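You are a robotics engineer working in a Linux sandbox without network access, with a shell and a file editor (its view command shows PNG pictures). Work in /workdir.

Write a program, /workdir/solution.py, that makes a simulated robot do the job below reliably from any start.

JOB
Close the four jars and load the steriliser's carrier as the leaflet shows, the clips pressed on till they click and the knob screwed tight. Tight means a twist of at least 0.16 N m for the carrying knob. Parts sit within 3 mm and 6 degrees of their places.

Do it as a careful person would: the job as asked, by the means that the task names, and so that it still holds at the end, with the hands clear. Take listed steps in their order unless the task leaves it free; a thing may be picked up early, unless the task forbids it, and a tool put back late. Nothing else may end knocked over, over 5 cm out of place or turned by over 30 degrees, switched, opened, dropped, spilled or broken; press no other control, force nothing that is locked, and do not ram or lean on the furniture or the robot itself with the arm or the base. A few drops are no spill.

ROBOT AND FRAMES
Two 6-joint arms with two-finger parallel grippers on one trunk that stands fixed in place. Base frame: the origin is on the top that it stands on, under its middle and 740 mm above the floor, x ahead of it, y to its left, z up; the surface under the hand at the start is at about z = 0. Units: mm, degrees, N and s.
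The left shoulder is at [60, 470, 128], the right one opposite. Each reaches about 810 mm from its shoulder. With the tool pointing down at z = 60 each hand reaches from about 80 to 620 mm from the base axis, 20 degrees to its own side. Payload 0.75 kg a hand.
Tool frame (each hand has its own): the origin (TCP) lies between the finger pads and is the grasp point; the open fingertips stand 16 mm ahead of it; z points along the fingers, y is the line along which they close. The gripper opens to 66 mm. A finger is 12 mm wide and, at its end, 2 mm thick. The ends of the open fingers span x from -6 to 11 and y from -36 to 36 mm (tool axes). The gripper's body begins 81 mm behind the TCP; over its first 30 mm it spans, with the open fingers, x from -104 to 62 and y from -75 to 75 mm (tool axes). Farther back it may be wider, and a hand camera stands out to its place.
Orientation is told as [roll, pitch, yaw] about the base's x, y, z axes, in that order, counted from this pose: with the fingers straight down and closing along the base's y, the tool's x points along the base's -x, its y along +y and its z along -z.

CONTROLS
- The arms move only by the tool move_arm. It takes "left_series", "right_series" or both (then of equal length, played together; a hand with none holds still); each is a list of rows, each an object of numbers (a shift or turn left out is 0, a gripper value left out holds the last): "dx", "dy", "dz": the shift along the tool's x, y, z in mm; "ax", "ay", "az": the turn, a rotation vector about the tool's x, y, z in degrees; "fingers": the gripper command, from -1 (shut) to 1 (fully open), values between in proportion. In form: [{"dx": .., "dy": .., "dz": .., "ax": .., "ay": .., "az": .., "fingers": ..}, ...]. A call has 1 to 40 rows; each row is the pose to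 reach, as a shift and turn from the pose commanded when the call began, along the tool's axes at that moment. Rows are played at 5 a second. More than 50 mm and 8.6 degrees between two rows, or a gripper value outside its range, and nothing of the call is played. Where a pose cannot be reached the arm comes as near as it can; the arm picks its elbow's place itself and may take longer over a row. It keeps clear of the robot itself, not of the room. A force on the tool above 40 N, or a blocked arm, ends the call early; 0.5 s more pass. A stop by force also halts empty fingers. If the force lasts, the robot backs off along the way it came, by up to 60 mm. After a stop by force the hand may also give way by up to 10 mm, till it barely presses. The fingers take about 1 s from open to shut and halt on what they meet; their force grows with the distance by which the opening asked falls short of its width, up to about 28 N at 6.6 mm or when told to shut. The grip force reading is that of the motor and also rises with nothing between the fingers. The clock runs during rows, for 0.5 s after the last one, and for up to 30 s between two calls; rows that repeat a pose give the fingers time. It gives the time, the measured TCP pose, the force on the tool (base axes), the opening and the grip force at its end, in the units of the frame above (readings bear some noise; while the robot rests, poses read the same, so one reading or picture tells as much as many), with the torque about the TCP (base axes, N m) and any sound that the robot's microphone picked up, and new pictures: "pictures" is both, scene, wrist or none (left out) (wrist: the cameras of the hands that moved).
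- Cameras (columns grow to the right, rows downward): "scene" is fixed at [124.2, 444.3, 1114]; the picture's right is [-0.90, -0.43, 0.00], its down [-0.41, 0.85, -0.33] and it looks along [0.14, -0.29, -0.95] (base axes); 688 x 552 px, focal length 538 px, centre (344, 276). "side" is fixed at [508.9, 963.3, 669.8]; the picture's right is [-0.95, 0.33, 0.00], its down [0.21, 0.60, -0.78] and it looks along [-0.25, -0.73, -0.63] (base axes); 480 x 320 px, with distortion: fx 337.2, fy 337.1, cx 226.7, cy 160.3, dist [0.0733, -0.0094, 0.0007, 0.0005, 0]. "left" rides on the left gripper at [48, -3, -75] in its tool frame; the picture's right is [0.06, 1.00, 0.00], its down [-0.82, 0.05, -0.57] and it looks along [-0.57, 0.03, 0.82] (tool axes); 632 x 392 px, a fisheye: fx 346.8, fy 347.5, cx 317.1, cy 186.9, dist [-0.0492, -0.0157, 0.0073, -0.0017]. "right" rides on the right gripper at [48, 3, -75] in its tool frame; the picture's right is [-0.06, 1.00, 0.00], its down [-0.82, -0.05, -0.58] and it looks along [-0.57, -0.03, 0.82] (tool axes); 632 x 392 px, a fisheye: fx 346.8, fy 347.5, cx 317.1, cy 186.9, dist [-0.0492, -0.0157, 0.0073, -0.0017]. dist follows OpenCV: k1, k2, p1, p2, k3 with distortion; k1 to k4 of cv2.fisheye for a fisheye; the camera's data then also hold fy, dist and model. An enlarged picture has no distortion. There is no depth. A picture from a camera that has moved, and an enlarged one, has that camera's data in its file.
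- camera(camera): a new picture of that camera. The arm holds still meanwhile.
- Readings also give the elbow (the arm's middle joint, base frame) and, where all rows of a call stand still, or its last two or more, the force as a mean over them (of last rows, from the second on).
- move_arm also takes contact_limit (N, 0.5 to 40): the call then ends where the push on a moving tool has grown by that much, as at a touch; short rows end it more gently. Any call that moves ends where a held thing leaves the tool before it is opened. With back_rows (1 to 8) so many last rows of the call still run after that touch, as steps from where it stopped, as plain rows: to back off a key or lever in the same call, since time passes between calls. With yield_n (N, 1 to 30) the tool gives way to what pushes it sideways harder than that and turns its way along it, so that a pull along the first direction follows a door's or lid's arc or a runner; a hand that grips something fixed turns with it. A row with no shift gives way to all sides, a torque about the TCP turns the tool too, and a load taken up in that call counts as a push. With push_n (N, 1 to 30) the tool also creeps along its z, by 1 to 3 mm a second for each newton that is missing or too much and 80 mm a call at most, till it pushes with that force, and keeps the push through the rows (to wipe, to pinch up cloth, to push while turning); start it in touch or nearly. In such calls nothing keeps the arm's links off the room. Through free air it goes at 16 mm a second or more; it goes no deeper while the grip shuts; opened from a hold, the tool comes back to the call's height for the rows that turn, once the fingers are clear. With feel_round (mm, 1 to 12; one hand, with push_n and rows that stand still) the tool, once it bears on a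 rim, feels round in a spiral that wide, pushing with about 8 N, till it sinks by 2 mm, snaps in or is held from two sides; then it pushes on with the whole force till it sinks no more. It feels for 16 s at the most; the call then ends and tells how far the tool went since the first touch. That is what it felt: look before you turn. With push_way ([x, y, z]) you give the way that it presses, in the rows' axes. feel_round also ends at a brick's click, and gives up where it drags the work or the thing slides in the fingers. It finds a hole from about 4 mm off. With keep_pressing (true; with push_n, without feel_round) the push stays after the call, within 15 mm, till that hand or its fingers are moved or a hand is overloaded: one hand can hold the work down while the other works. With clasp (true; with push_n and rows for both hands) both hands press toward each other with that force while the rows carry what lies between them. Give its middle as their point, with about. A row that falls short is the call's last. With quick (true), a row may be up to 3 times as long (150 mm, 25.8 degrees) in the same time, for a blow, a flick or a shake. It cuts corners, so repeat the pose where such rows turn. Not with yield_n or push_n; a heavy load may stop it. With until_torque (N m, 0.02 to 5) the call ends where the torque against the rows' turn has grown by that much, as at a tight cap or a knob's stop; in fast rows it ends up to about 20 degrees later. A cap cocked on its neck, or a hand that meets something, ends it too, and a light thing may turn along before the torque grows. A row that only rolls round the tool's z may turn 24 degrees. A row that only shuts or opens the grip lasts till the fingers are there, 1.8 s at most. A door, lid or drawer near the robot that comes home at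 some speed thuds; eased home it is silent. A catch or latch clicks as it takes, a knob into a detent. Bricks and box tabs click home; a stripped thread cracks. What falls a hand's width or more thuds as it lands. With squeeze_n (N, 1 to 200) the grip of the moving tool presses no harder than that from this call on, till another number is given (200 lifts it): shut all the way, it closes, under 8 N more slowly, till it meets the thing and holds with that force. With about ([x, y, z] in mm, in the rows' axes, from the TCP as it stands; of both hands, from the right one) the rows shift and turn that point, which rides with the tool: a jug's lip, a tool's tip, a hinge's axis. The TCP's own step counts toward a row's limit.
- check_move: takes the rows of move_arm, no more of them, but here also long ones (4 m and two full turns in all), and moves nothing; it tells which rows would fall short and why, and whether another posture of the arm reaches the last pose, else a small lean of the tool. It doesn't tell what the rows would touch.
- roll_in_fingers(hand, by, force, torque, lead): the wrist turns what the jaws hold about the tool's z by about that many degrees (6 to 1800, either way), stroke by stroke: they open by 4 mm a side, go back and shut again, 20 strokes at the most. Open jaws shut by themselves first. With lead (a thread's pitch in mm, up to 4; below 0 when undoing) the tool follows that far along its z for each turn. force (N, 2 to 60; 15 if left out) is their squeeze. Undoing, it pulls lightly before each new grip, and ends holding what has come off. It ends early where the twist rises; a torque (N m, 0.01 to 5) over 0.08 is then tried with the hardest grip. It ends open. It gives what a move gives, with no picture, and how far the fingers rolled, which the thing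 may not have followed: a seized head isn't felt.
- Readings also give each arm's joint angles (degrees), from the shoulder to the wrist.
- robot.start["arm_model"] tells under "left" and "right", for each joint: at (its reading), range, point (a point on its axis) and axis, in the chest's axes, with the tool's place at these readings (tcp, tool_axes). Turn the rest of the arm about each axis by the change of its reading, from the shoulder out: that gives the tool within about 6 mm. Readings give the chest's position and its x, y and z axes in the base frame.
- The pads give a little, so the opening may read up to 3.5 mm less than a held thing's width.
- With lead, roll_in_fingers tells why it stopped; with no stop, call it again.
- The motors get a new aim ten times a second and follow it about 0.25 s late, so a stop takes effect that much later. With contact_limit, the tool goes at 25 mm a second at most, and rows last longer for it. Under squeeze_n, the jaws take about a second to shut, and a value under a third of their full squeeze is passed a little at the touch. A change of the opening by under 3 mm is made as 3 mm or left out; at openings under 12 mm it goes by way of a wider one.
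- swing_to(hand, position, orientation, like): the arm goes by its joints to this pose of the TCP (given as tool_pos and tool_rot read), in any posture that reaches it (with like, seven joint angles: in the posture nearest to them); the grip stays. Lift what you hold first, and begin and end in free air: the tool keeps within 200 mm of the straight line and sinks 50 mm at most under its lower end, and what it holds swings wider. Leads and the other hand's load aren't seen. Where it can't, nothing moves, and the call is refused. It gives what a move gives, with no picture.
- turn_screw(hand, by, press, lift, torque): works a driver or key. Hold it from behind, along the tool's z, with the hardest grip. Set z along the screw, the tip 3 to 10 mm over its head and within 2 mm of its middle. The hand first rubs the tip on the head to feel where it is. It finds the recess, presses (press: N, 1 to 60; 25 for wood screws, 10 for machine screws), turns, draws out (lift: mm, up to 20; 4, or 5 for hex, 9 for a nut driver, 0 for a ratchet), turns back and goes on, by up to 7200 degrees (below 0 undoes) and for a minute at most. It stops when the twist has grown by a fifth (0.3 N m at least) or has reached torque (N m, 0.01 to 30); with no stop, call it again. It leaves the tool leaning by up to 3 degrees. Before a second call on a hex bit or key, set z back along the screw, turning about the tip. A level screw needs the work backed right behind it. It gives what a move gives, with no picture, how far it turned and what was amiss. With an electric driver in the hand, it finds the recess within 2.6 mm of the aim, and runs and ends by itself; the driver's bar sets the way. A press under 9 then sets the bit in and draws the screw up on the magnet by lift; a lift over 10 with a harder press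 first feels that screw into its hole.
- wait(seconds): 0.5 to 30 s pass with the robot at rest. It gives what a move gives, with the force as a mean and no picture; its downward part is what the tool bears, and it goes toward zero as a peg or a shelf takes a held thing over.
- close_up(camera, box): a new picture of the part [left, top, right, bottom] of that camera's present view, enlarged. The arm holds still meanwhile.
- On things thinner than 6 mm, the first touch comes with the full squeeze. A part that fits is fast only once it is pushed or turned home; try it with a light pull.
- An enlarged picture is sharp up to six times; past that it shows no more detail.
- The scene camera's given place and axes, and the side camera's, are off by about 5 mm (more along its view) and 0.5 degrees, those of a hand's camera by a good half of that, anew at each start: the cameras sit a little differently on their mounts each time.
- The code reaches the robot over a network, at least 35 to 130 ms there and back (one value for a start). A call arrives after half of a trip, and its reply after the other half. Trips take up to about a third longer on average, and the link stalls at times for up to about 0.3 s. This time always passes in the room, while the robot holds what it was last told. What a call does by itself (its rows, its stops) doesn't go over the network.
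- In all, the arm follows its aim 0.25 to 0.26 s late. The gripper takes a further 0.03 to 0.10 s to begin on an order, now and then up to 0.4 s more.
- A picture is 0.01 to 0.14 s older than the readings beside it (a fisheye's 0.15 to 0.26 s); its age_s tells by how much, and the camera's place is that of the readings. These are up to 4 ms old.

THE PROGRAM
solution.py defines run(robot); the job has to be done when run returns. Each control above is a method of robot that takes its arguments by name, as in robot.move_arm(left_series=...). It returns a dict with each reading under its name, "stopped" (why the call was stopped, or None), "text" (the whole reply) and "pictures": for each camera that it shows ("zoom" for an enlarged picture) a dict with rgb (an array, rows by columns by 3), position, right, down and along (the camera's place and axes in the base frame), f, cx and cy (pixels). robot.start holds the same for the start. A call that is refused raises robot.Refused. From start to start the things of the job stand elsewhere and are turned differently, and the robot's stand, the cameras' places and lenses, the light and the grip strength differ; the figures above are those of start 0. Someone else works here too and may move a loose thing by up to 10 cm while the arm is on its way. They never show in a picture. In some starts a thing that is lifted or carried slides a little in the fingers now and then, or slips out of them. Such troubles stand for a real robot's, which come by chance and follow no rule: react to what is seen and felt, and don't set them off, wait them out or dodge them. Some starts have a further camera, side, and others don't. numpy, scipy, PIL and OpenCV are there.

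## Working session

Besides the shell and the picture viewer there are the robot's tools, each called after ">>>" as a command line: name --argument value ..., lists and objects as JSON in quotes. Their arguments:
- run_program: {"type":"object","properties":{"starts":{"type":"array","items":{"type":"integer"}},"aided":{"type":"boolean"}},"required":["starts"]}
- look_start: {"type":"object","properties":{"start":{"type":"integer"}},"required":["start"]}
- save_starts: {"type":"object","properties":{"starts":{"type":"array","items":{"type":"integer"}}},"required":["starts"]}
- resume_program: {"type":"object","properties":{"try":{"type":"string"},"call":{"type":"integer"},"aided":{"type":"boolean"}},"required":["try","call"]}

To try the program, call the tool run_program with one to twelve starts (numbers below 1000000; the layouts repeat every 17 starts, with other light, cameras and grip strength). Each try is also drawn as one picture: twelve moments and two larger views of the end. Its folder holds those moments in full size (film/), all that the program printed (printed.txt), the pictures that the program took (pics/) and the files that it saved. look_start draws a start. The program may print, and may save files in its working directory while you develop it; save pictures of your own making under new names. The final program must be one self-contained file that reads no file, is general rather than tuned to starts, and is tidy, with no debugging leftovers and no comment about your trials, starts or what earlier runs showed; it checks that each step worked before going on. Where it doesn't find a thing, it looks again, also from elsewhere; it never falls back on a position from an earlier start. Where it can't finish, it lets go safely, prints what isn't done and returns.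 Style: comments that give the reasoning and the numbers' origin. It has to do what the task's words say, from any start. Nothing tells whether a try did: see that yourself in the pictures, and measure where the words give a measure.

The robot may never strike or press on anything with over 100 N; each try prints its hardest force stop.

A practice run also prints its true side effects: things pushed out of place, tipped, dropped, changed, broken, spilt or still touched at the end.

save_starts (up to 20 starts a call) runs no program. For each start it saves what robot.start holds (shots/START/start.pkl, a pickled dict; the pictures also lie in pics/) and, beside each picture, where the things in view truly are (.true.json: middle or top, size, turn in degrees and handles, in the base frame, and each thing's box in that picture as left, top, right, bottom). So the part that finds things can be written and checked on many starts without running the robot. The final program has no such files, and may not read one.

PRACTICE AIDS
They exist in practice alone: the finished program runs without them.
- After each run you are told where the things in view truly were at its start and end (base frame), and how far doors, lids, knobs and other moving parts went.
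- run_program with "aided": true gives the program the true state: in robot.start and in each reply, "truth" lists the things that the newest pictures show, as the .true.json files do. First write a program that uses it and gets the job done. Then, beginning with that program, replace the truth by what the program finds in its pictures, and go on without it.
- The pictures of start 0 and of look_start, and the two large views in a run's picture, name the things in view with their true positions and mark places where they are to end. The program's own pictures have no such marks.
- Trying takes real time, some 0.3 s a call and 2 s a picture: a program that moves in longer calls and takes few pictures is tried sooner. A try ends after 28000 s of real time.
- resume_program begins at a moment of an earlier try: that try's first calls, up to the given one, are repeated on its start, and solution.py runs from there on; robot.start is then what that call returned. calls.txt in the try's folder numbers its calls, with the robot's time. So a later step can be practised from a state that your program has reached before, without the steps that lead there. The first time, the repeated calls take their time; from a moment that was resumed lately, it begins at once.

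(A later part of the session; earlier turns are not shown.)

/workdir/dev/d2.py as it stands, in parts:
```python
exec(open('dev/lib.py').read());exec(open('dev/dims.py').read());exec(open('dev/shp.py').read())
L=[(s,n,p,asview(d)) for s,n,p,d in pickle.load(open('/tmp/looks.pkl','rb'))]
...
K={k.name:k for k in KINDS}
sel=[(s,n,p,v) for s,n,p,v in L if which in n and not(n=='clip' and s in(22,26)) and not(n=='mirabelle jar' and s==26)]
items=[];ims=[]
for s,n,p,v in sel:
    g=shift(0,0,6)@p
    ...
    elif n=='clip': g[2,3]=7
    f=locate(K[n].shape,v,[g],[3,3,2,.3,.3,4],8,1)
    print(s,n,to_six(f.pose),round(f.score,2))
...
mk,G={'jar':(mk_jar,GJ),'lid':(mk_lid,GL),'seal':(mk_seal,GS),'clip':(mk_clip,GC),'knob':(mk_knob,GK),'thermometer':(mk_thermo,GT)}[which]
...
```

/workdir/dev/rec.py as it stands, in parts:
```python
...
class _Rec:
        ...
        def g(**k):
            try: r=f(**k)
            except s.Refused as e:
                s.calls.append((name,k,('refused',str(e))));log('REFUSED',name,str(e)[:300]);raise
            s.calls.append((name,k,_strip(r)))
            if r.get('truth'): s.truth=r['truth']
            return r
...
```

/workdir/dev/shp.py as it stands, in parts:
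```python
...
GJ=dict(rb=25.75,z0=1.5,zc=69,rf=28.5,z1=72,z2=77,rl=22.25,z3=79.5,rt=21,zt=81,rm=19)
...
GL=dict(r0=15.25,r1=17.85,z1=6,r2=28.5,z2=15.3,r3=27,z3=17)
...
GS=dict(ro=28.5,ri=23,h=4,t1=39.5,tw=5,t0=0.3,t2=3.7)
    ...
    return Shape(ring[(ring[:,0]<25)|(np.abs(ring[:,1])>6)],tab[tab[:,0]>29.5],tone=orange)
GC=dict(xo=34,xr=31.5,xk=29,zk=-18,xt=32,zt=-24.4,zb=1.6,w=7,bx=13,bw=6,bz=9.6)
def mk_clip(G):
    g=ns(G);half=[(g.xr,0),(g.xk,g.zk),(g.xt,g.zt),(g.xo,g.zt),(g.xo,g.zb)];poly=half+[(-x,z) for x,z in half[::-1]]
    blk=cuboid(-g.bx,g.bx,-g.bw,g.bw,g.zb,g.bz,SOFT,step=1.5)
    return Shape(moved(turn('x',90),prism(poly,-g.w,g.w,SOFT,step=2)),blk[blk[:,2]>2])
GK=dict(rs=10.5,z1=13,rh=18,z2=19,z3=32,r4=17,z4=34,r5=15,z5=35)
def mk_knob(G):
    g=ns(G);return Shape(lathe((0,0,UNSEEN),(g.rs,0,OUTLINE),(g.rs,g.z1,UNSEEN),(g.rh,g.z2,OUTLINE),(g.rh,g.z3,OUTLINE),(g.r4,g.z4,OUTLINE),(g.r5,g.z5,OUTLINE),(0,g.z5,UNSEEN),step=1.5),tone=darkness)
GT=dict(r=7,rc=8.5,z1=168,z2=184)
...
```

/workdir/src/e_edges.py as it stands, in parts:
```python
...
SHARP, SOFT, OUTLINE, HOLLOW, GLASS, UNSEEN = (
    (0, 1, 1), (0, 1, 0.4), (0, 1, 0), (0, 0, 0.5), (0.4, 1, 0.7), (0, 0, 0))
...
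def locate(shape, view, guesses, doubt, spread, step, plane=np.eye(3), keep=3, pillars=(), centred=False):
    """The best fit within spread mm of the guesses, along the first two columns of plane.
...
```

View /tmp/a.png

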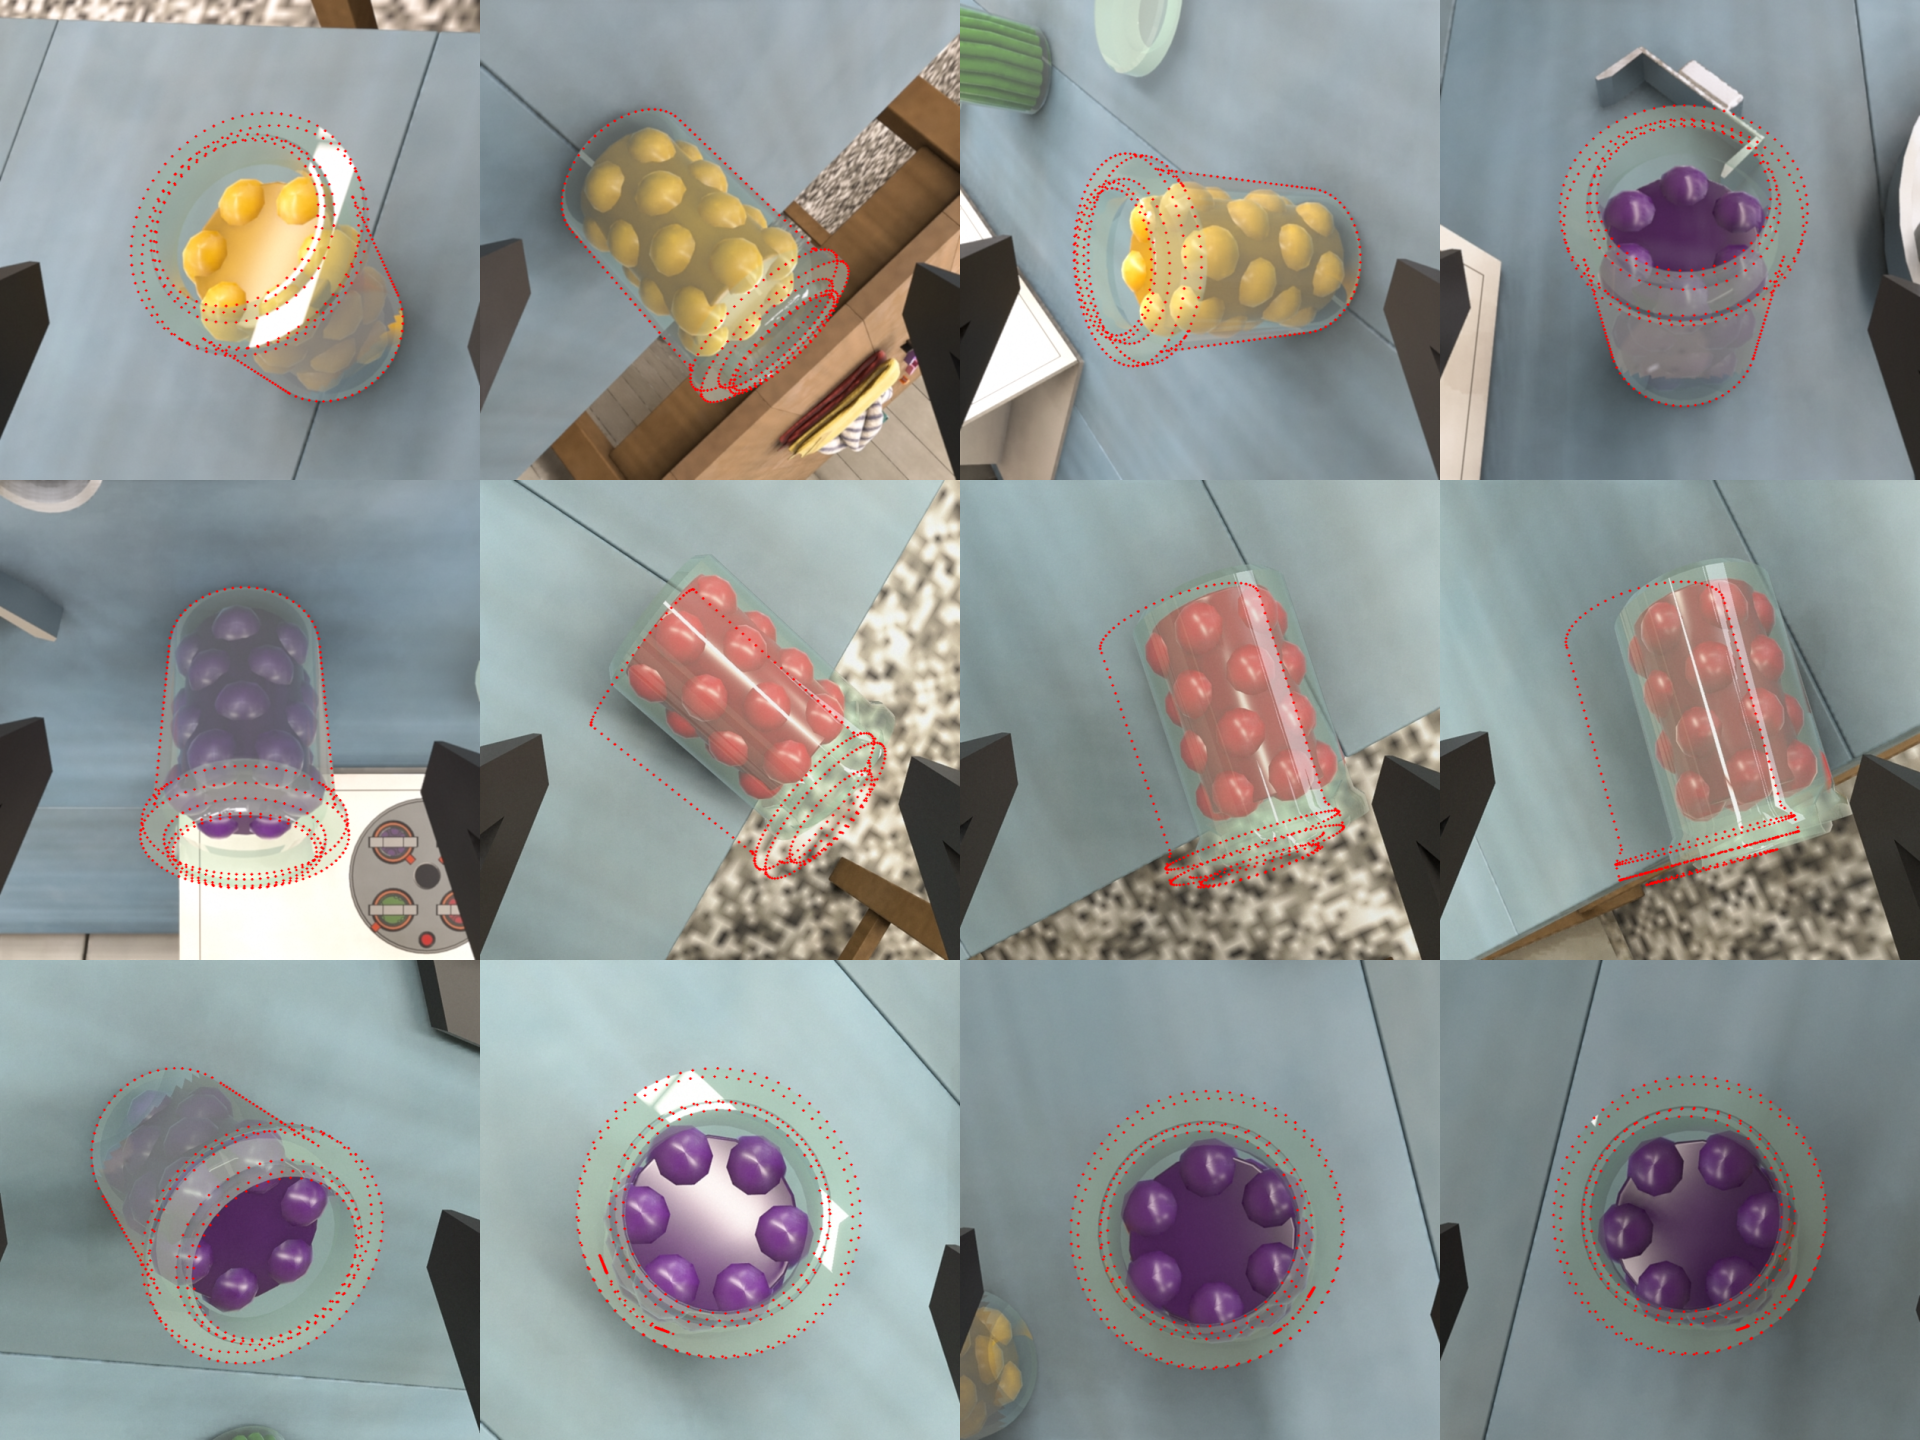

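```bash
cd /workdir; python3 dev/d2.py lid | tail -n 16; cp /tmp/a.png /tmp/b.png; python3 dev/d2.py seal | tail -n 15; cp /tmp/a.png /tmp/c.png; python3 dev/d2.py knob | tail -n 15; cp /tmp/a.png /tmp/d.png;  python3 dev/d2.py thermometer | tail -n 15; python3 dev/d2.py clip | tail -n 18
```

```text
22 lid [333.9  269.53  -0.48  -0.04   0.03   1.08] 0.89
22 lid [333.94 269.59  -0.17   0.01  -0.01   1.32] 0.87
22 lid [333.77 269.4    0.3   -0.01  -0.02   1.1 ] 0.87
26 lid [328.95 229.23  -0.27   0.07   0.01  -0.19] 0.84
26 lid [328.64 229.4    0.15  -0.01  -0.03  -0.7 ] 0.86
26 lid [328.82 229.2    0.     0.01  -0.01  -0.75] 0.87
30 lid [214.28 505.86   0.31   0.02  -0.    -0.14] 0.85
30 lid [214.15 506.06   0.51   0.     0.01  -0.3 ] 0.85
30 lid [214.46 505.95  -0.97   0.08   0.04  -0.54] 0.83
{'r0': 15.54, 'r1': 18.04, 'z1': 6.73, 'r2': 28.49, 'z2': 15.35, 'r3': 26.96, 'z3': 16.96} 0.833
{'r0': 15.48, 'r1': 18.21, 'z1': 7.0, 'r2': 28.46, 'z2': 15.47, 'r3': 26.94, 'z3': 17.06} 0.928
{'r0': 15.49, 'r1': 18.17, 'z1': 6.9, 'r2': 28.48, 'z2': 15.41, 'r3': 26.95, 'z3': 16.99} 0.945
{'r0': 15.49, 'r1': 18.18, 'z1': 6.92, 'r2': 28.47, 'z2': 15.42, 'r3': 26.95, 'z3': 17.0} 0.946
{'r0': 15.49, 'r1': 18.18, 'z1': 6.92, 'r2': 28.48, 'z2': 15.42, 'r3': 26.95, 'z3': 17.01} 0.946
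{'r0': 15.49, 'r1': 18.18, 'z1': 6.91, 'r2': 28.48, 'z2': 15.41, 'r3': 26.96, 'z3': 16.99} 0.946
-0.5 0.1 0.2 -0.5 -0.2 0.3 -0.2 0.1 -0.0 0.3 0.4 -0.7 22 seal [ 290.42 -388.07   15.55    0.09   -0.01  178.56] 0.85
22 seal [ 290.71 -388.84   14.79   -0.07   -0.04  178.43] 0.82
26 seal [ 200.66 -259.1    14.72   -0.03    0.09  176.12] 0.55
26 seal [ 200.01 -259.61   14.76   -0.08   -0.01  175.47] 0.78
26 seal [ 200.   -259.57   14.91   -0.09   -0.03  175.49] 0.8
30 seal [ 302.58 -371.2    14.68   -0.01    0.03 -177.24] 0.79
30 seal [ 302.39 -371.41   14.7     0.23   -0.   -176.46] 0.66
30 seal [ 302.   -371.19   14.7     0.21   -0.08 -178.  ] 0.65
{'ro': 28.78, 'ri': 23.19, 'h': 2.21, 't1': 39.37, 'tw': 5.0, 't0': 0.07, 't2': 1.95} 0.7
{'ro': 28.73, 'ri': 23.14, 'h': 2.39, 't1': 39.39, 'tw': 5.0, 't0': 0.64, 't2': 2.05} 0.961
{'ro': 28.71, 'ri': 23.13, 'h': 2.37, 't1': 39.36, 'tw': 5.0, 't0': 0.56, 't2': 2.02} 0.97
{'ro': 28.69, 'ri': 23.11, 'h': 2.37, 't1': 39.34, 'tw': 5.0, 't0': 0.58, 't2': 2.01} 0.97
{'ro': 28.68, 'ri': 23.1, 'h': 2.37, 't1': 39.32, 'tw': 5.0, 't0': 0.58, 't2': 2.01} 0.97
{'ro': 28.67, 'ri': 23.1, 'h': 2.37, 't1': 39.31, 'tw': 5.0, 't0': 0.58, 't2': 2.0} 0.971
15.5 15.8 15.8 15.7 16.0 15.4 15.7 15.5 15.5 15.4 15.7 15.6 22 knob [ 473.12 -291.88   -1.6    -0.03    0.07    1.4 ] 0.69
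22 knob [ 474.11 -291.9    -1.12    0.     -0.01    1.75] 0.73
26 knob [ 535.29 -209.81   -0.36   -0.07   -0.07   -0.48] 0.7
26 knob [ 535.5  -210.13   -0.14    0.11   -0.06   -1.02] 0.7
26 knob [ 535.38 -209.91   -0.45    0.06   -0.09    0.51] 0.71
30 knob [ 499.73 -237.36    2.22    0.03   -0.01    0.75] 0.81
30 knob [ 498.97 -236.35    2.05    0.03   -0.01    0.15] 0.84
30 knob [ 499.26 -237.35    0.31    0.14   -0.1     0.26] 0.69
{'rs': 10.87, 'z1': 13.0, 'rh': 18.04, 'z2': 17.83, 'z3': 31.19, 'r4': 17.44, 'z4': 32.59, 'r5': 15.0, 'z5': 35.0} 0.651
{'rs': 11.2, 'z1': 13.0, 'rh': 18.08, 'z2': 16.72, 'z3': 30.36, 'r4': 17.51, 'z4': 31.84, 'r5': 15.0, 'z5': 35.0} 0.652
{'rs': 11.39, 'z1': 13.0, 'rh': 18.11, 'z2': 16.07, 'z3': 29.85, 'r4': 17.54, 'z4': 31.4, 'r5': 14.96, 'z5': 34.63} 0.673
{'rs': 11.55, 'z1': 13.0, 'rh': 18.14, 'z2': 15.56, 'z3': 29.41, 'r4': 17.59, 'z4': 30.97, 'r5': 14.91, 'z5': 34.34} 0.684
{'rs': 11.66, 'z1': 13.0, 'rh': 18.15, 'z2': 15.22, 'z3': 29.14, 'r4': 17.62, 'z4': 30.69, 'r5': 14.97, 'z5': 34.04} 0.69
{'rs': 11.83, 'z1': 13.0, 'rh': 18.18, 'z2': 14.78, 'z3': 28.74, 'r4': 17.66, 'z4': 30.3, 'r5': 14.97, 'z5': 33.69} 0.692
-0.5 -0.2 -0.5 -1.2 -0.9 -1.3 -0.8 -0.2 -0.3 -0.7 -0.8 -0.5 22 thermometer [ 558.85 -177.09    6.68    0.05    0.1    -0.08] 0.62
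22 thermometer [ 559.39 -176.43    5.44    0.16    0.08   -0.29] 0.61
26 thermometer [ 571.48 -116.66    5.19   -0.05    0.06   -1.92] 0.73
26 thermometer [ 573.08 -116.64    6.98    0.2    -0.02   -1.59] 0.61
26 thermometer [ 571.2  -123.07    6.26   -0.02   -0.04   -1.46] 0.65
30 thermometer [ 412.56 -173.41    4.15    0.14    0.14    1.48] 0.69
30 thermometer [ 414.03 -174.08    5.51    0.16   -0.08    0.58] 0.68
30 thermometer [ 414.29 -179.39    7.2     0.05    0.03    0.64] 0.66
{'r': 7.18, 'rc': 8.36, 'z1': 167.66, 'z2': 184.06} 0.726
{'r': 7.26, 'rc': 8.33, 'z1': 167.41, 'z2': 184.12} 0.791
{'r': 7.31, 'rc': 8.31, 'z1': 167.13, 'z2': 184.2} 0.82
{'r': 7.32, 'rc': 8.31, 'z1': 166.85, 'z2': 184.24} 0.837
{'r': 7.31, 'rc': 8.3, 'z1': 166.67, 'z2': 184.27} 0.847
{'r': 7.31, 'rc': 8.3, 'z1': 166.63, 'z2': 184.28} 0.853
6.1 6.2 6.2 5.8 6.3 6.0 5.9 6.6 5.5 5.6 5.2 6.1 17 clip [ 300.72 -234.01    8.82   70.52  -67.07  -67.27] 0.56
17 clip [ 298.7  -233.47    6.05   70.54  -67.32  -67.29] 0.64
17 clip [ 300.41 -232.55    7.83   70.73  -66.99  -67.09] 0.57
17 clip [ 298.52 -233.62    5.89   70.52  -67.21  -67.31] 0.51
17 clip [ 298.75 -233.26    6.05   70.38  -67.04  -67.38] 0.56
30 clip [ 242.53 -479.53    5.17   85.54  -33.51  -33.66] 0.58
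30 clip [ 243.51 -479.03    7.72   85.54  -33.35  -33.53] 0.59
30 clip [ 243.88 -479.26    8.13   85.37  -33.37  -33.6 ] 0.57
30 clip [ 243.49 -479.09    4.64   85.44  -33.48  -33.67] 0.49
30 clip [ 242.2  -478.84    5.79   85.49  -33.47  -33.54] 0.5
{'xo': 33.94, 'xr': 31.38, 'xk': 29.07, 'zk': -18.0, 'xt': 32.21, 'zt': -24.26, 'zb': 1.57, 'w': 6.92, 'bx': 13.07, 'bw': 5.98, 'bz': 9.68} 0.534
{'xo': 33.86, 'xr': 31.25, 'xk': 29.15, 'zk': -18.0, 'xt': 32.34, 'zt': -24.22, 'zb': 1.55, 'w': 6.91, 'bx': 13.15, 'bw': 5.87, 'bz': 9.76} 0.554
{'xo': 33.78, 'xr': 31.09, 'xk': 29.22, 'zk': -18.03, 'xt': 32.43, 'zt': -24.21, 'zb': 1.53, 'w': 6.93, 'bx': 13.18, 'bw': 5.91, 'bz': 9.8} 0.569
{'xo': 33.72, 'xr': 30.9, 'xk': 29.3, 'zk': -18.07, 'xt': 32.46, 'zt': -24.2, 'zb': 1.51, 'w': 6.95, 'bx': 13.19, 'bw': 5.88, 'bz': 9.83} 0.58
{'xo': 33.64, 'xr': 30.71, 'xk': 29.39, 'zk': -18.05, 'xt': 32.49, 'zt': -24.18, 'zb': 1.5, 'w': 6.98, 'bx': 13.19, 'bw': 5.83, 'bz': 9.86} 0.585
{'xo': 33.59, 'xr': 30.51, 'xk': 29.47, 'zk': -18.11, 'xt': 32.53, 'zt': -24.2, 'zb': 1.48, 'w': 7.0, 'bx': 13.2, 'bw': 5.79, 'bz': 9.87} 0.59
7.4 6.7 7.0 6.6 6.7 6.7 6.9 7.2 6.7 6.8 
```

View /tmp/a.png

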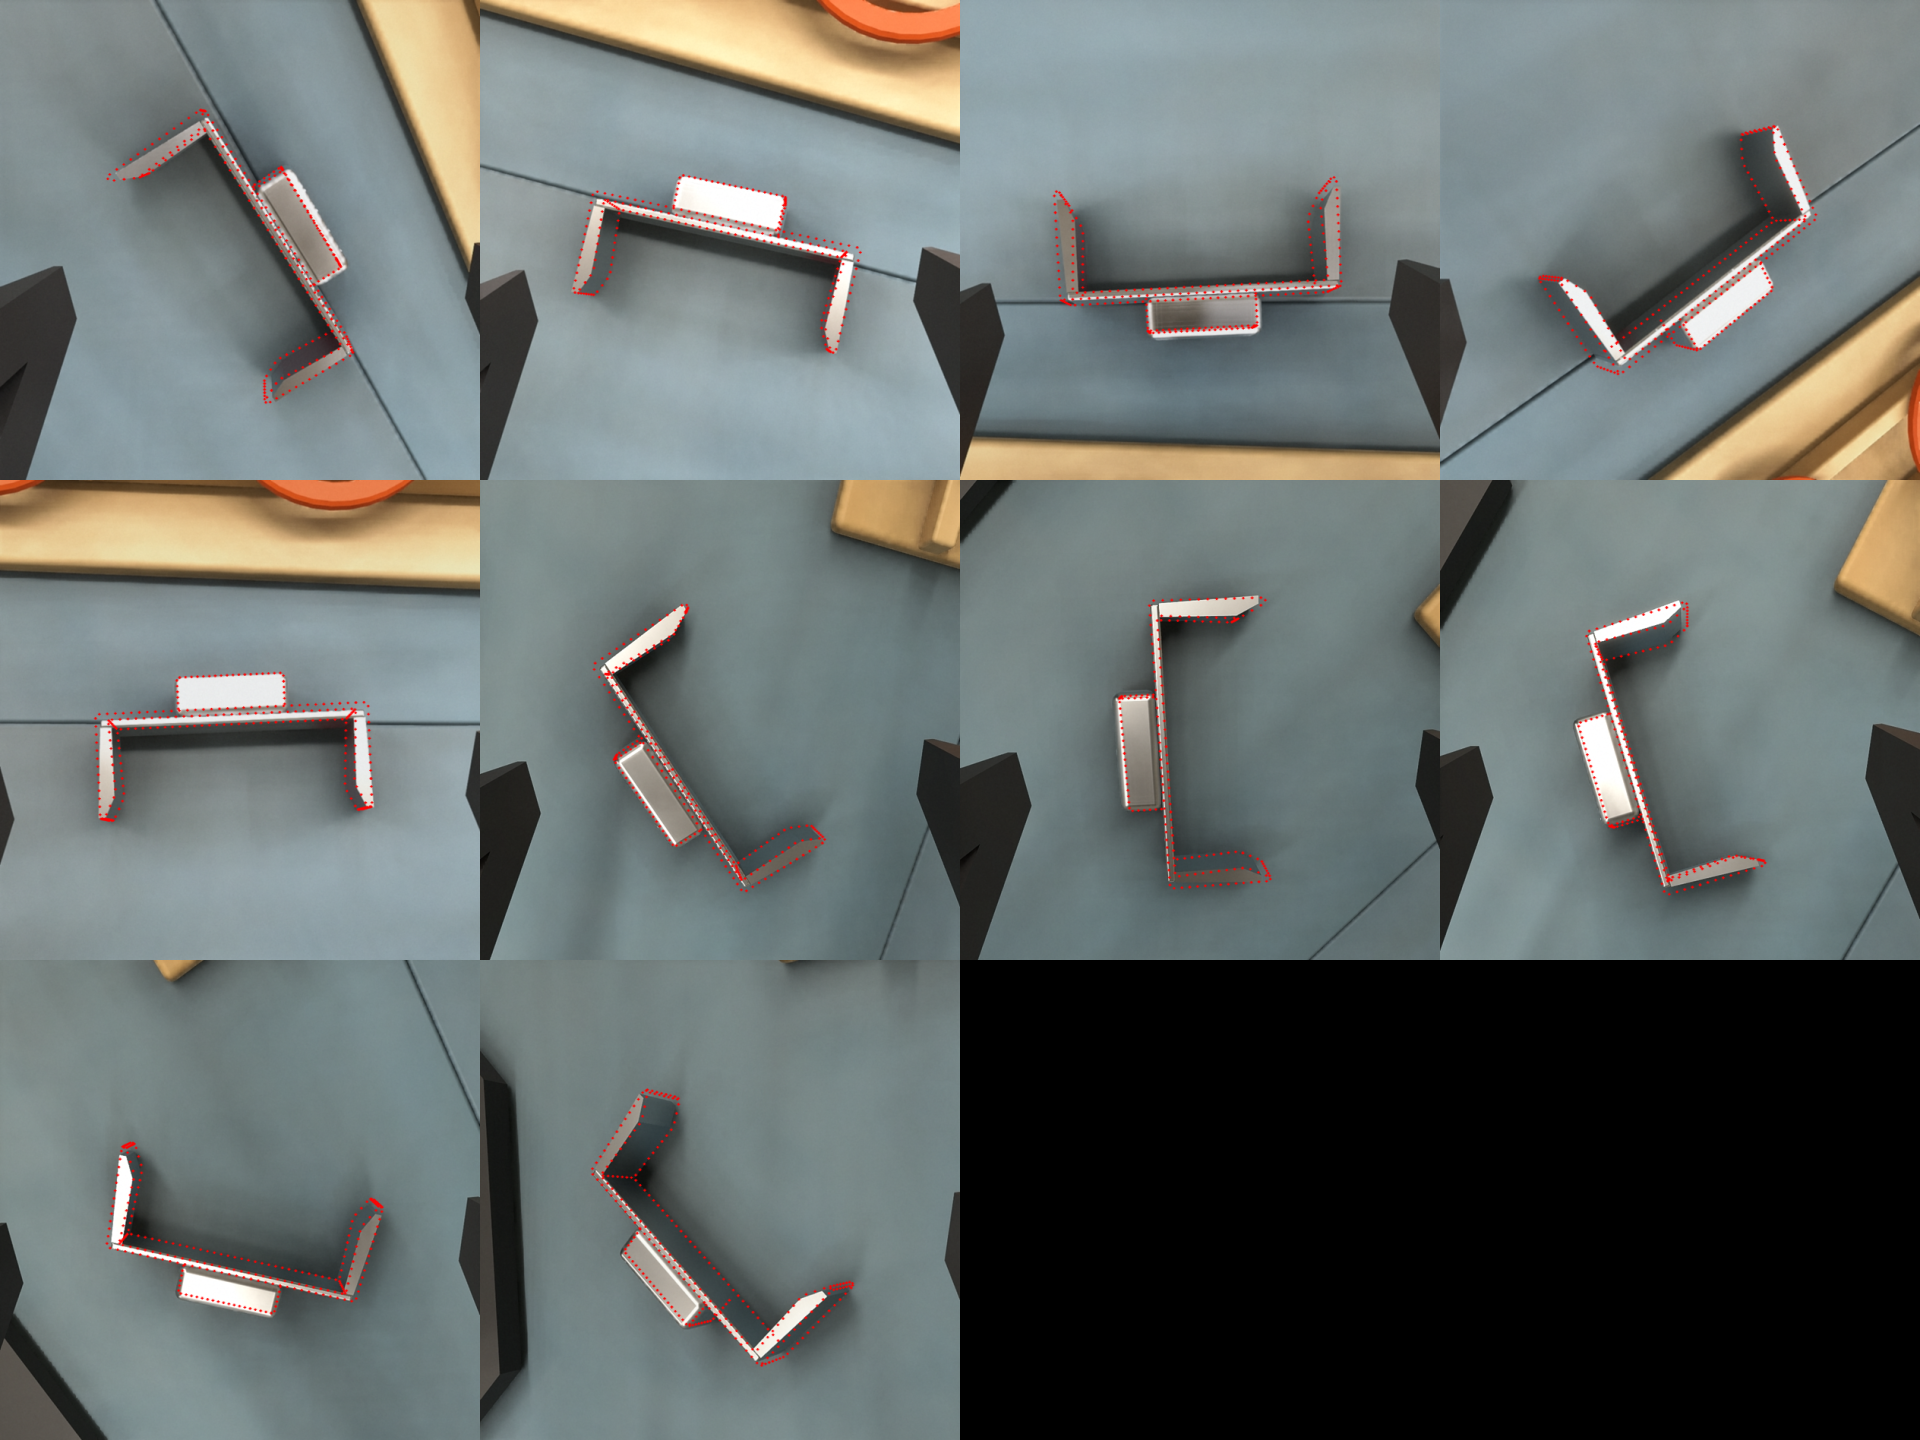

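View /tmp/d.png

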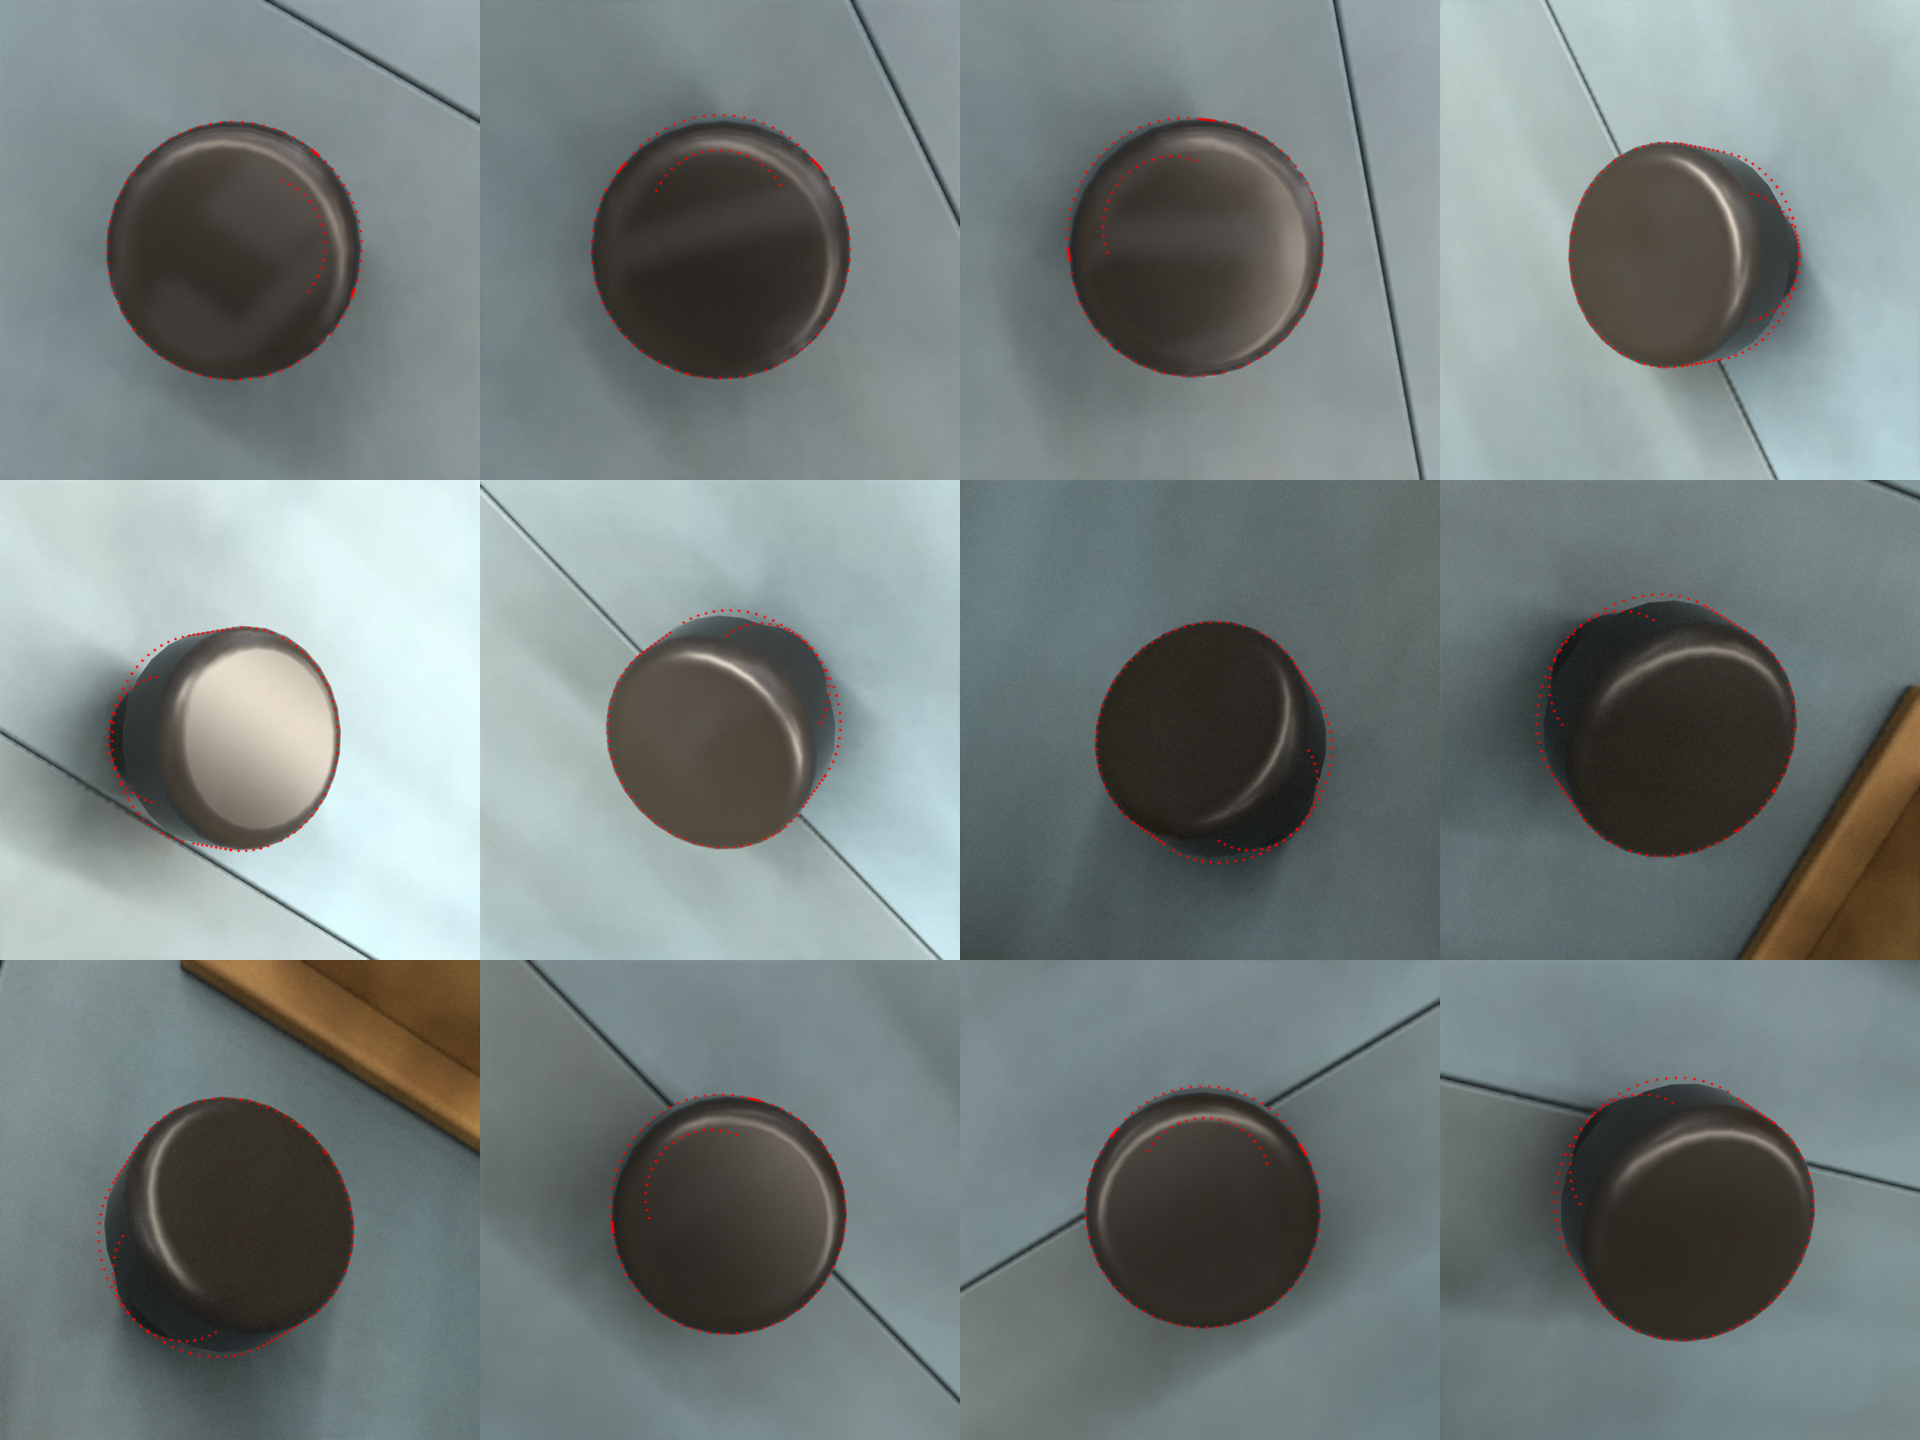

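```bash
cd /workdir; python3 - <<'E'
s=open('dev/shp.py').read()
s=s.replace("GC=dict(xo=34,xr=31.5,xk=29,zk=-18,xt=32,zt=-24.4,zb=1.6,w=7,bx=13,bw=6,bz=9.6)","GC=dict(xo=33.7,xr=29.5,xk=29.5,zk=-18,xt=32.7,zt=-24.2,zb=1.6,w=7,bx=13,bw=6,bz=9.6,xb=32.2)")
s=s.replace("(g.xo,g.zt),(g.xo,g.zb)]","(g.xo,g.zt),(g.xb,g.zb)]")
s=s.replace("GK=dict(rs=10.5,z1=13,rh=18,z2=19,z3=32,r4=17,z4=34,r5=15,z5=35)","GK=dict(rs=11.5,z1=13,rb=17,rh=18,z2=17,z3=29,r4=17.3,z4=31,r5=15,z5=32)")
s=s.replace("(g.rh,g.z2,OUTLINE),(g.rh,g.z3","(g.rb,g.z2,OUTLINE),(g.rh,g.z3")
open('dev/shp.py','w').write(s)
s=open('dev/d2.py').read()
s=s.replace("f=locate(K[n].shape,","f=locate(mk(G),").replace("items=[];ims=[]","items=[];ims=[]\nmk,G={'jar':(mk_jar,GJ),'lid':(mk_lid,GL),'seal':(mk_seal,GS),'clip':(mk_clip,GC),'knob':(mk_knob,GK),'thermometer':(mk_thermo,GT)}[which]").replace("[3,3,2,.3,.3,4],8,1)","[3,3,1,.3,.3,4],8,.7,keep=6)").replace("its=6","its=10")
open('dev/d2.py','w').write(s)
E
python3 dev/d2.py knob | tail -n 5; cp /tmp/a.png /tmp/d.png; python3 dev/d2.py clip | tail -n 21; grep -rh -i -A8 '"knob\|"carrying' shots/*/*.true.json shots/*/pics/*.true.json 2>/dev/null | head -30
```

```text
{'rs': 11.67, 'z1': 13.0, 'rb': 17.2, 'rh': 18.07, 'z2': 15.4, 'z3': 28.59, 'r4': 17.55, 'z4': 30.24, 'r5': 15.0, 'z5': 32.0} 0.747
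{'rs': 11.69, 'z1': 13.0, 'rb': 17.22, 'rh': 18.08, 'z2': 15.38, 'z3': 28.56, 'r4': 17.56, 'z4': 30.22, 'r5': 15.0, 'z5': 32.0} 0.749
{'rs': 11.71, 'z1': 13.0, 'rb': 17.24, 'rh': 18.09, 'z2': 15.39, 'z3': 28.53, 'r4': 17.57, 'z4': 30.18, 'r5': 15.0, 'z5': 32.0} 0.746
{'rs': 11.7, 'z1': 13.0, 'rb': 17.24, 'rh': 18.08, 'z2': 15.42, 'z3': 28.57, 'r4': 17.56, 'z4': 30.21, 'r5': 15.0, 'z5': 32.0} 0.747
0.6 0.8 0.5 -0.2 -0.4 -0.3 0.1 0.7 0.5 0.4 0.4 0.5 17 clip [ 300.47 -233.02    8.04   70.31  -67.59  -67.73] 0.71
17 clip [ 298.97 -233.18    7.93   70.49  -67.25  -67.35] 0.73
17 clip [ 300.51 -233.23    8.     70.53  -67.28  -67.31] 0.71
17 clip [ 301.16 -232.85    8.07   70.38  -67.32  -67.16] 0.62
17 clip [ 301.32 -233.15    8.64   70.52  -67.47  -67.33] 0.69
30 clip [ 243.26 -478.14    8.06   85.53  -33.62  -33.59] 0.73
30 clip [ 242.18 -479.56    7.56   85.41  -33.62  -33.71] 0.73
30 clip [ 243.25 -478.68    8.25   85.4   -33.45  -33.68] 0.73
30 clip [ 243.81 -478.16    8.07   85.38  -33.55  -33.69] 0.63
30 clip [ 243.86 -478.64    8.38   85.49  -33.38  -33.76] 0.65
{'xo': 33.81, 'xr': 29.61, 'xk': 29.63, 'zk': -17.9, 'xt': 32.65, 'zt': -24.06, 'zb': 1.6, 'w': 6.94, 'bx': 13.01, 'bw': 6.37, 'bz': 9.62, 'xb': 32.26} 0.681
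{'xo': 33.86, 'xr': 29.66, 'xk': 29.67, 'zk': -17.48, 'xt': 32.59, 'zt': -23.95, 'zb': 1.6, 'w': 6.96, 'bx': 12.99, 'bw': 6.97, 'bz': 9.64, 'xb': 32.31} 0.701
{'xo': 33.9, 'xr': 29.69, 'xk': 29.7, 'zk': -17.07, 'xt': 32.6, 'zt': -23.89, 'zb': 1.62, 'w': 6.94, 'bx': 12.98, 'bw': 7.36, 'bz': 9.69, 'xb': 32.33} 0.709
{'xo': 33.94, 'xr': 29.71, 'xk': 29.73, 'zk': -16.96, 'xt': 32.63, 'zt': -23.83, 'zb': 1.67, 'w': 6.9, 'bx': 12.99, 'bw': 7.42, 'bz': 9.77, 'xb': 32.37} 0.717
{'xo': 33.98, 'xr': 29.73, 'xk': 29.75, 'zk': -17.01, 'xt': 32.67, 'zt': -23.77, 'zb': 1.7, 'w': 6.88, 'bx': 13.02, 'bw': 7.4, 'bz': 9.82, 'xb': 32.39} 0.72
{'xo': 33.99, 'xr': 29.75, 'xk': 29.76, 'zk': -16.98, 'xt': 32.68, 'zt': -23.73, 'zb': 1.72, 'w': 6.89, 'bx': 13.05, 'bw': 7.38, 'bz': 9.86, 'xb': 32.4} 0.721
{'xo': 34.0, 'xr': 29.76, 'xk': 29.78, 'zk': -17.01, 'xt': 32.69, 'zt': -23.68, 'zb': 1.73, 'w': 6.89, 'bx': 13.08, 'bw': 7.34, 'bz': 9.89, 'xb': 32.41} 0.722
{'xo': 34.01, 'xr': 29.77, 'xk': 29.78, 'zk': -17.06, 'xt': 32.73, 'zt': -23.66, 'zb': 1.72, 'w': 6.9, 'bx': 13.11, 'bw': 7.28, 'bz': 9.91, 'xb': 32.42} 0.726
{'xo': 34.0, 'xr': 29.77, 'xk': 29.79, 'zk': -17.12, 'xt': 32.8, 'zt': -23.63, 'zb': 1.72, 'w': 6.91, 'bx': 13.14, 'bw': 7.2, 'bz': 9.94, 'xb': 32.42} 0.727
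{'xo': 34.0, 'xr': 29.78, 'xk': 29.78, 'zk': -17.21, 'xt': 32.88, 'zt': -23.6, 'zb': 1.71, 'w': 6.91, 'bx': 13.17, 'bw': 7.13, 'bz': 9.99, 'xb': 32.43} 0.729
7.0 6.9 6.9 6.9 7.3 7.0 6.6 7.0 6.8 7.2 
```

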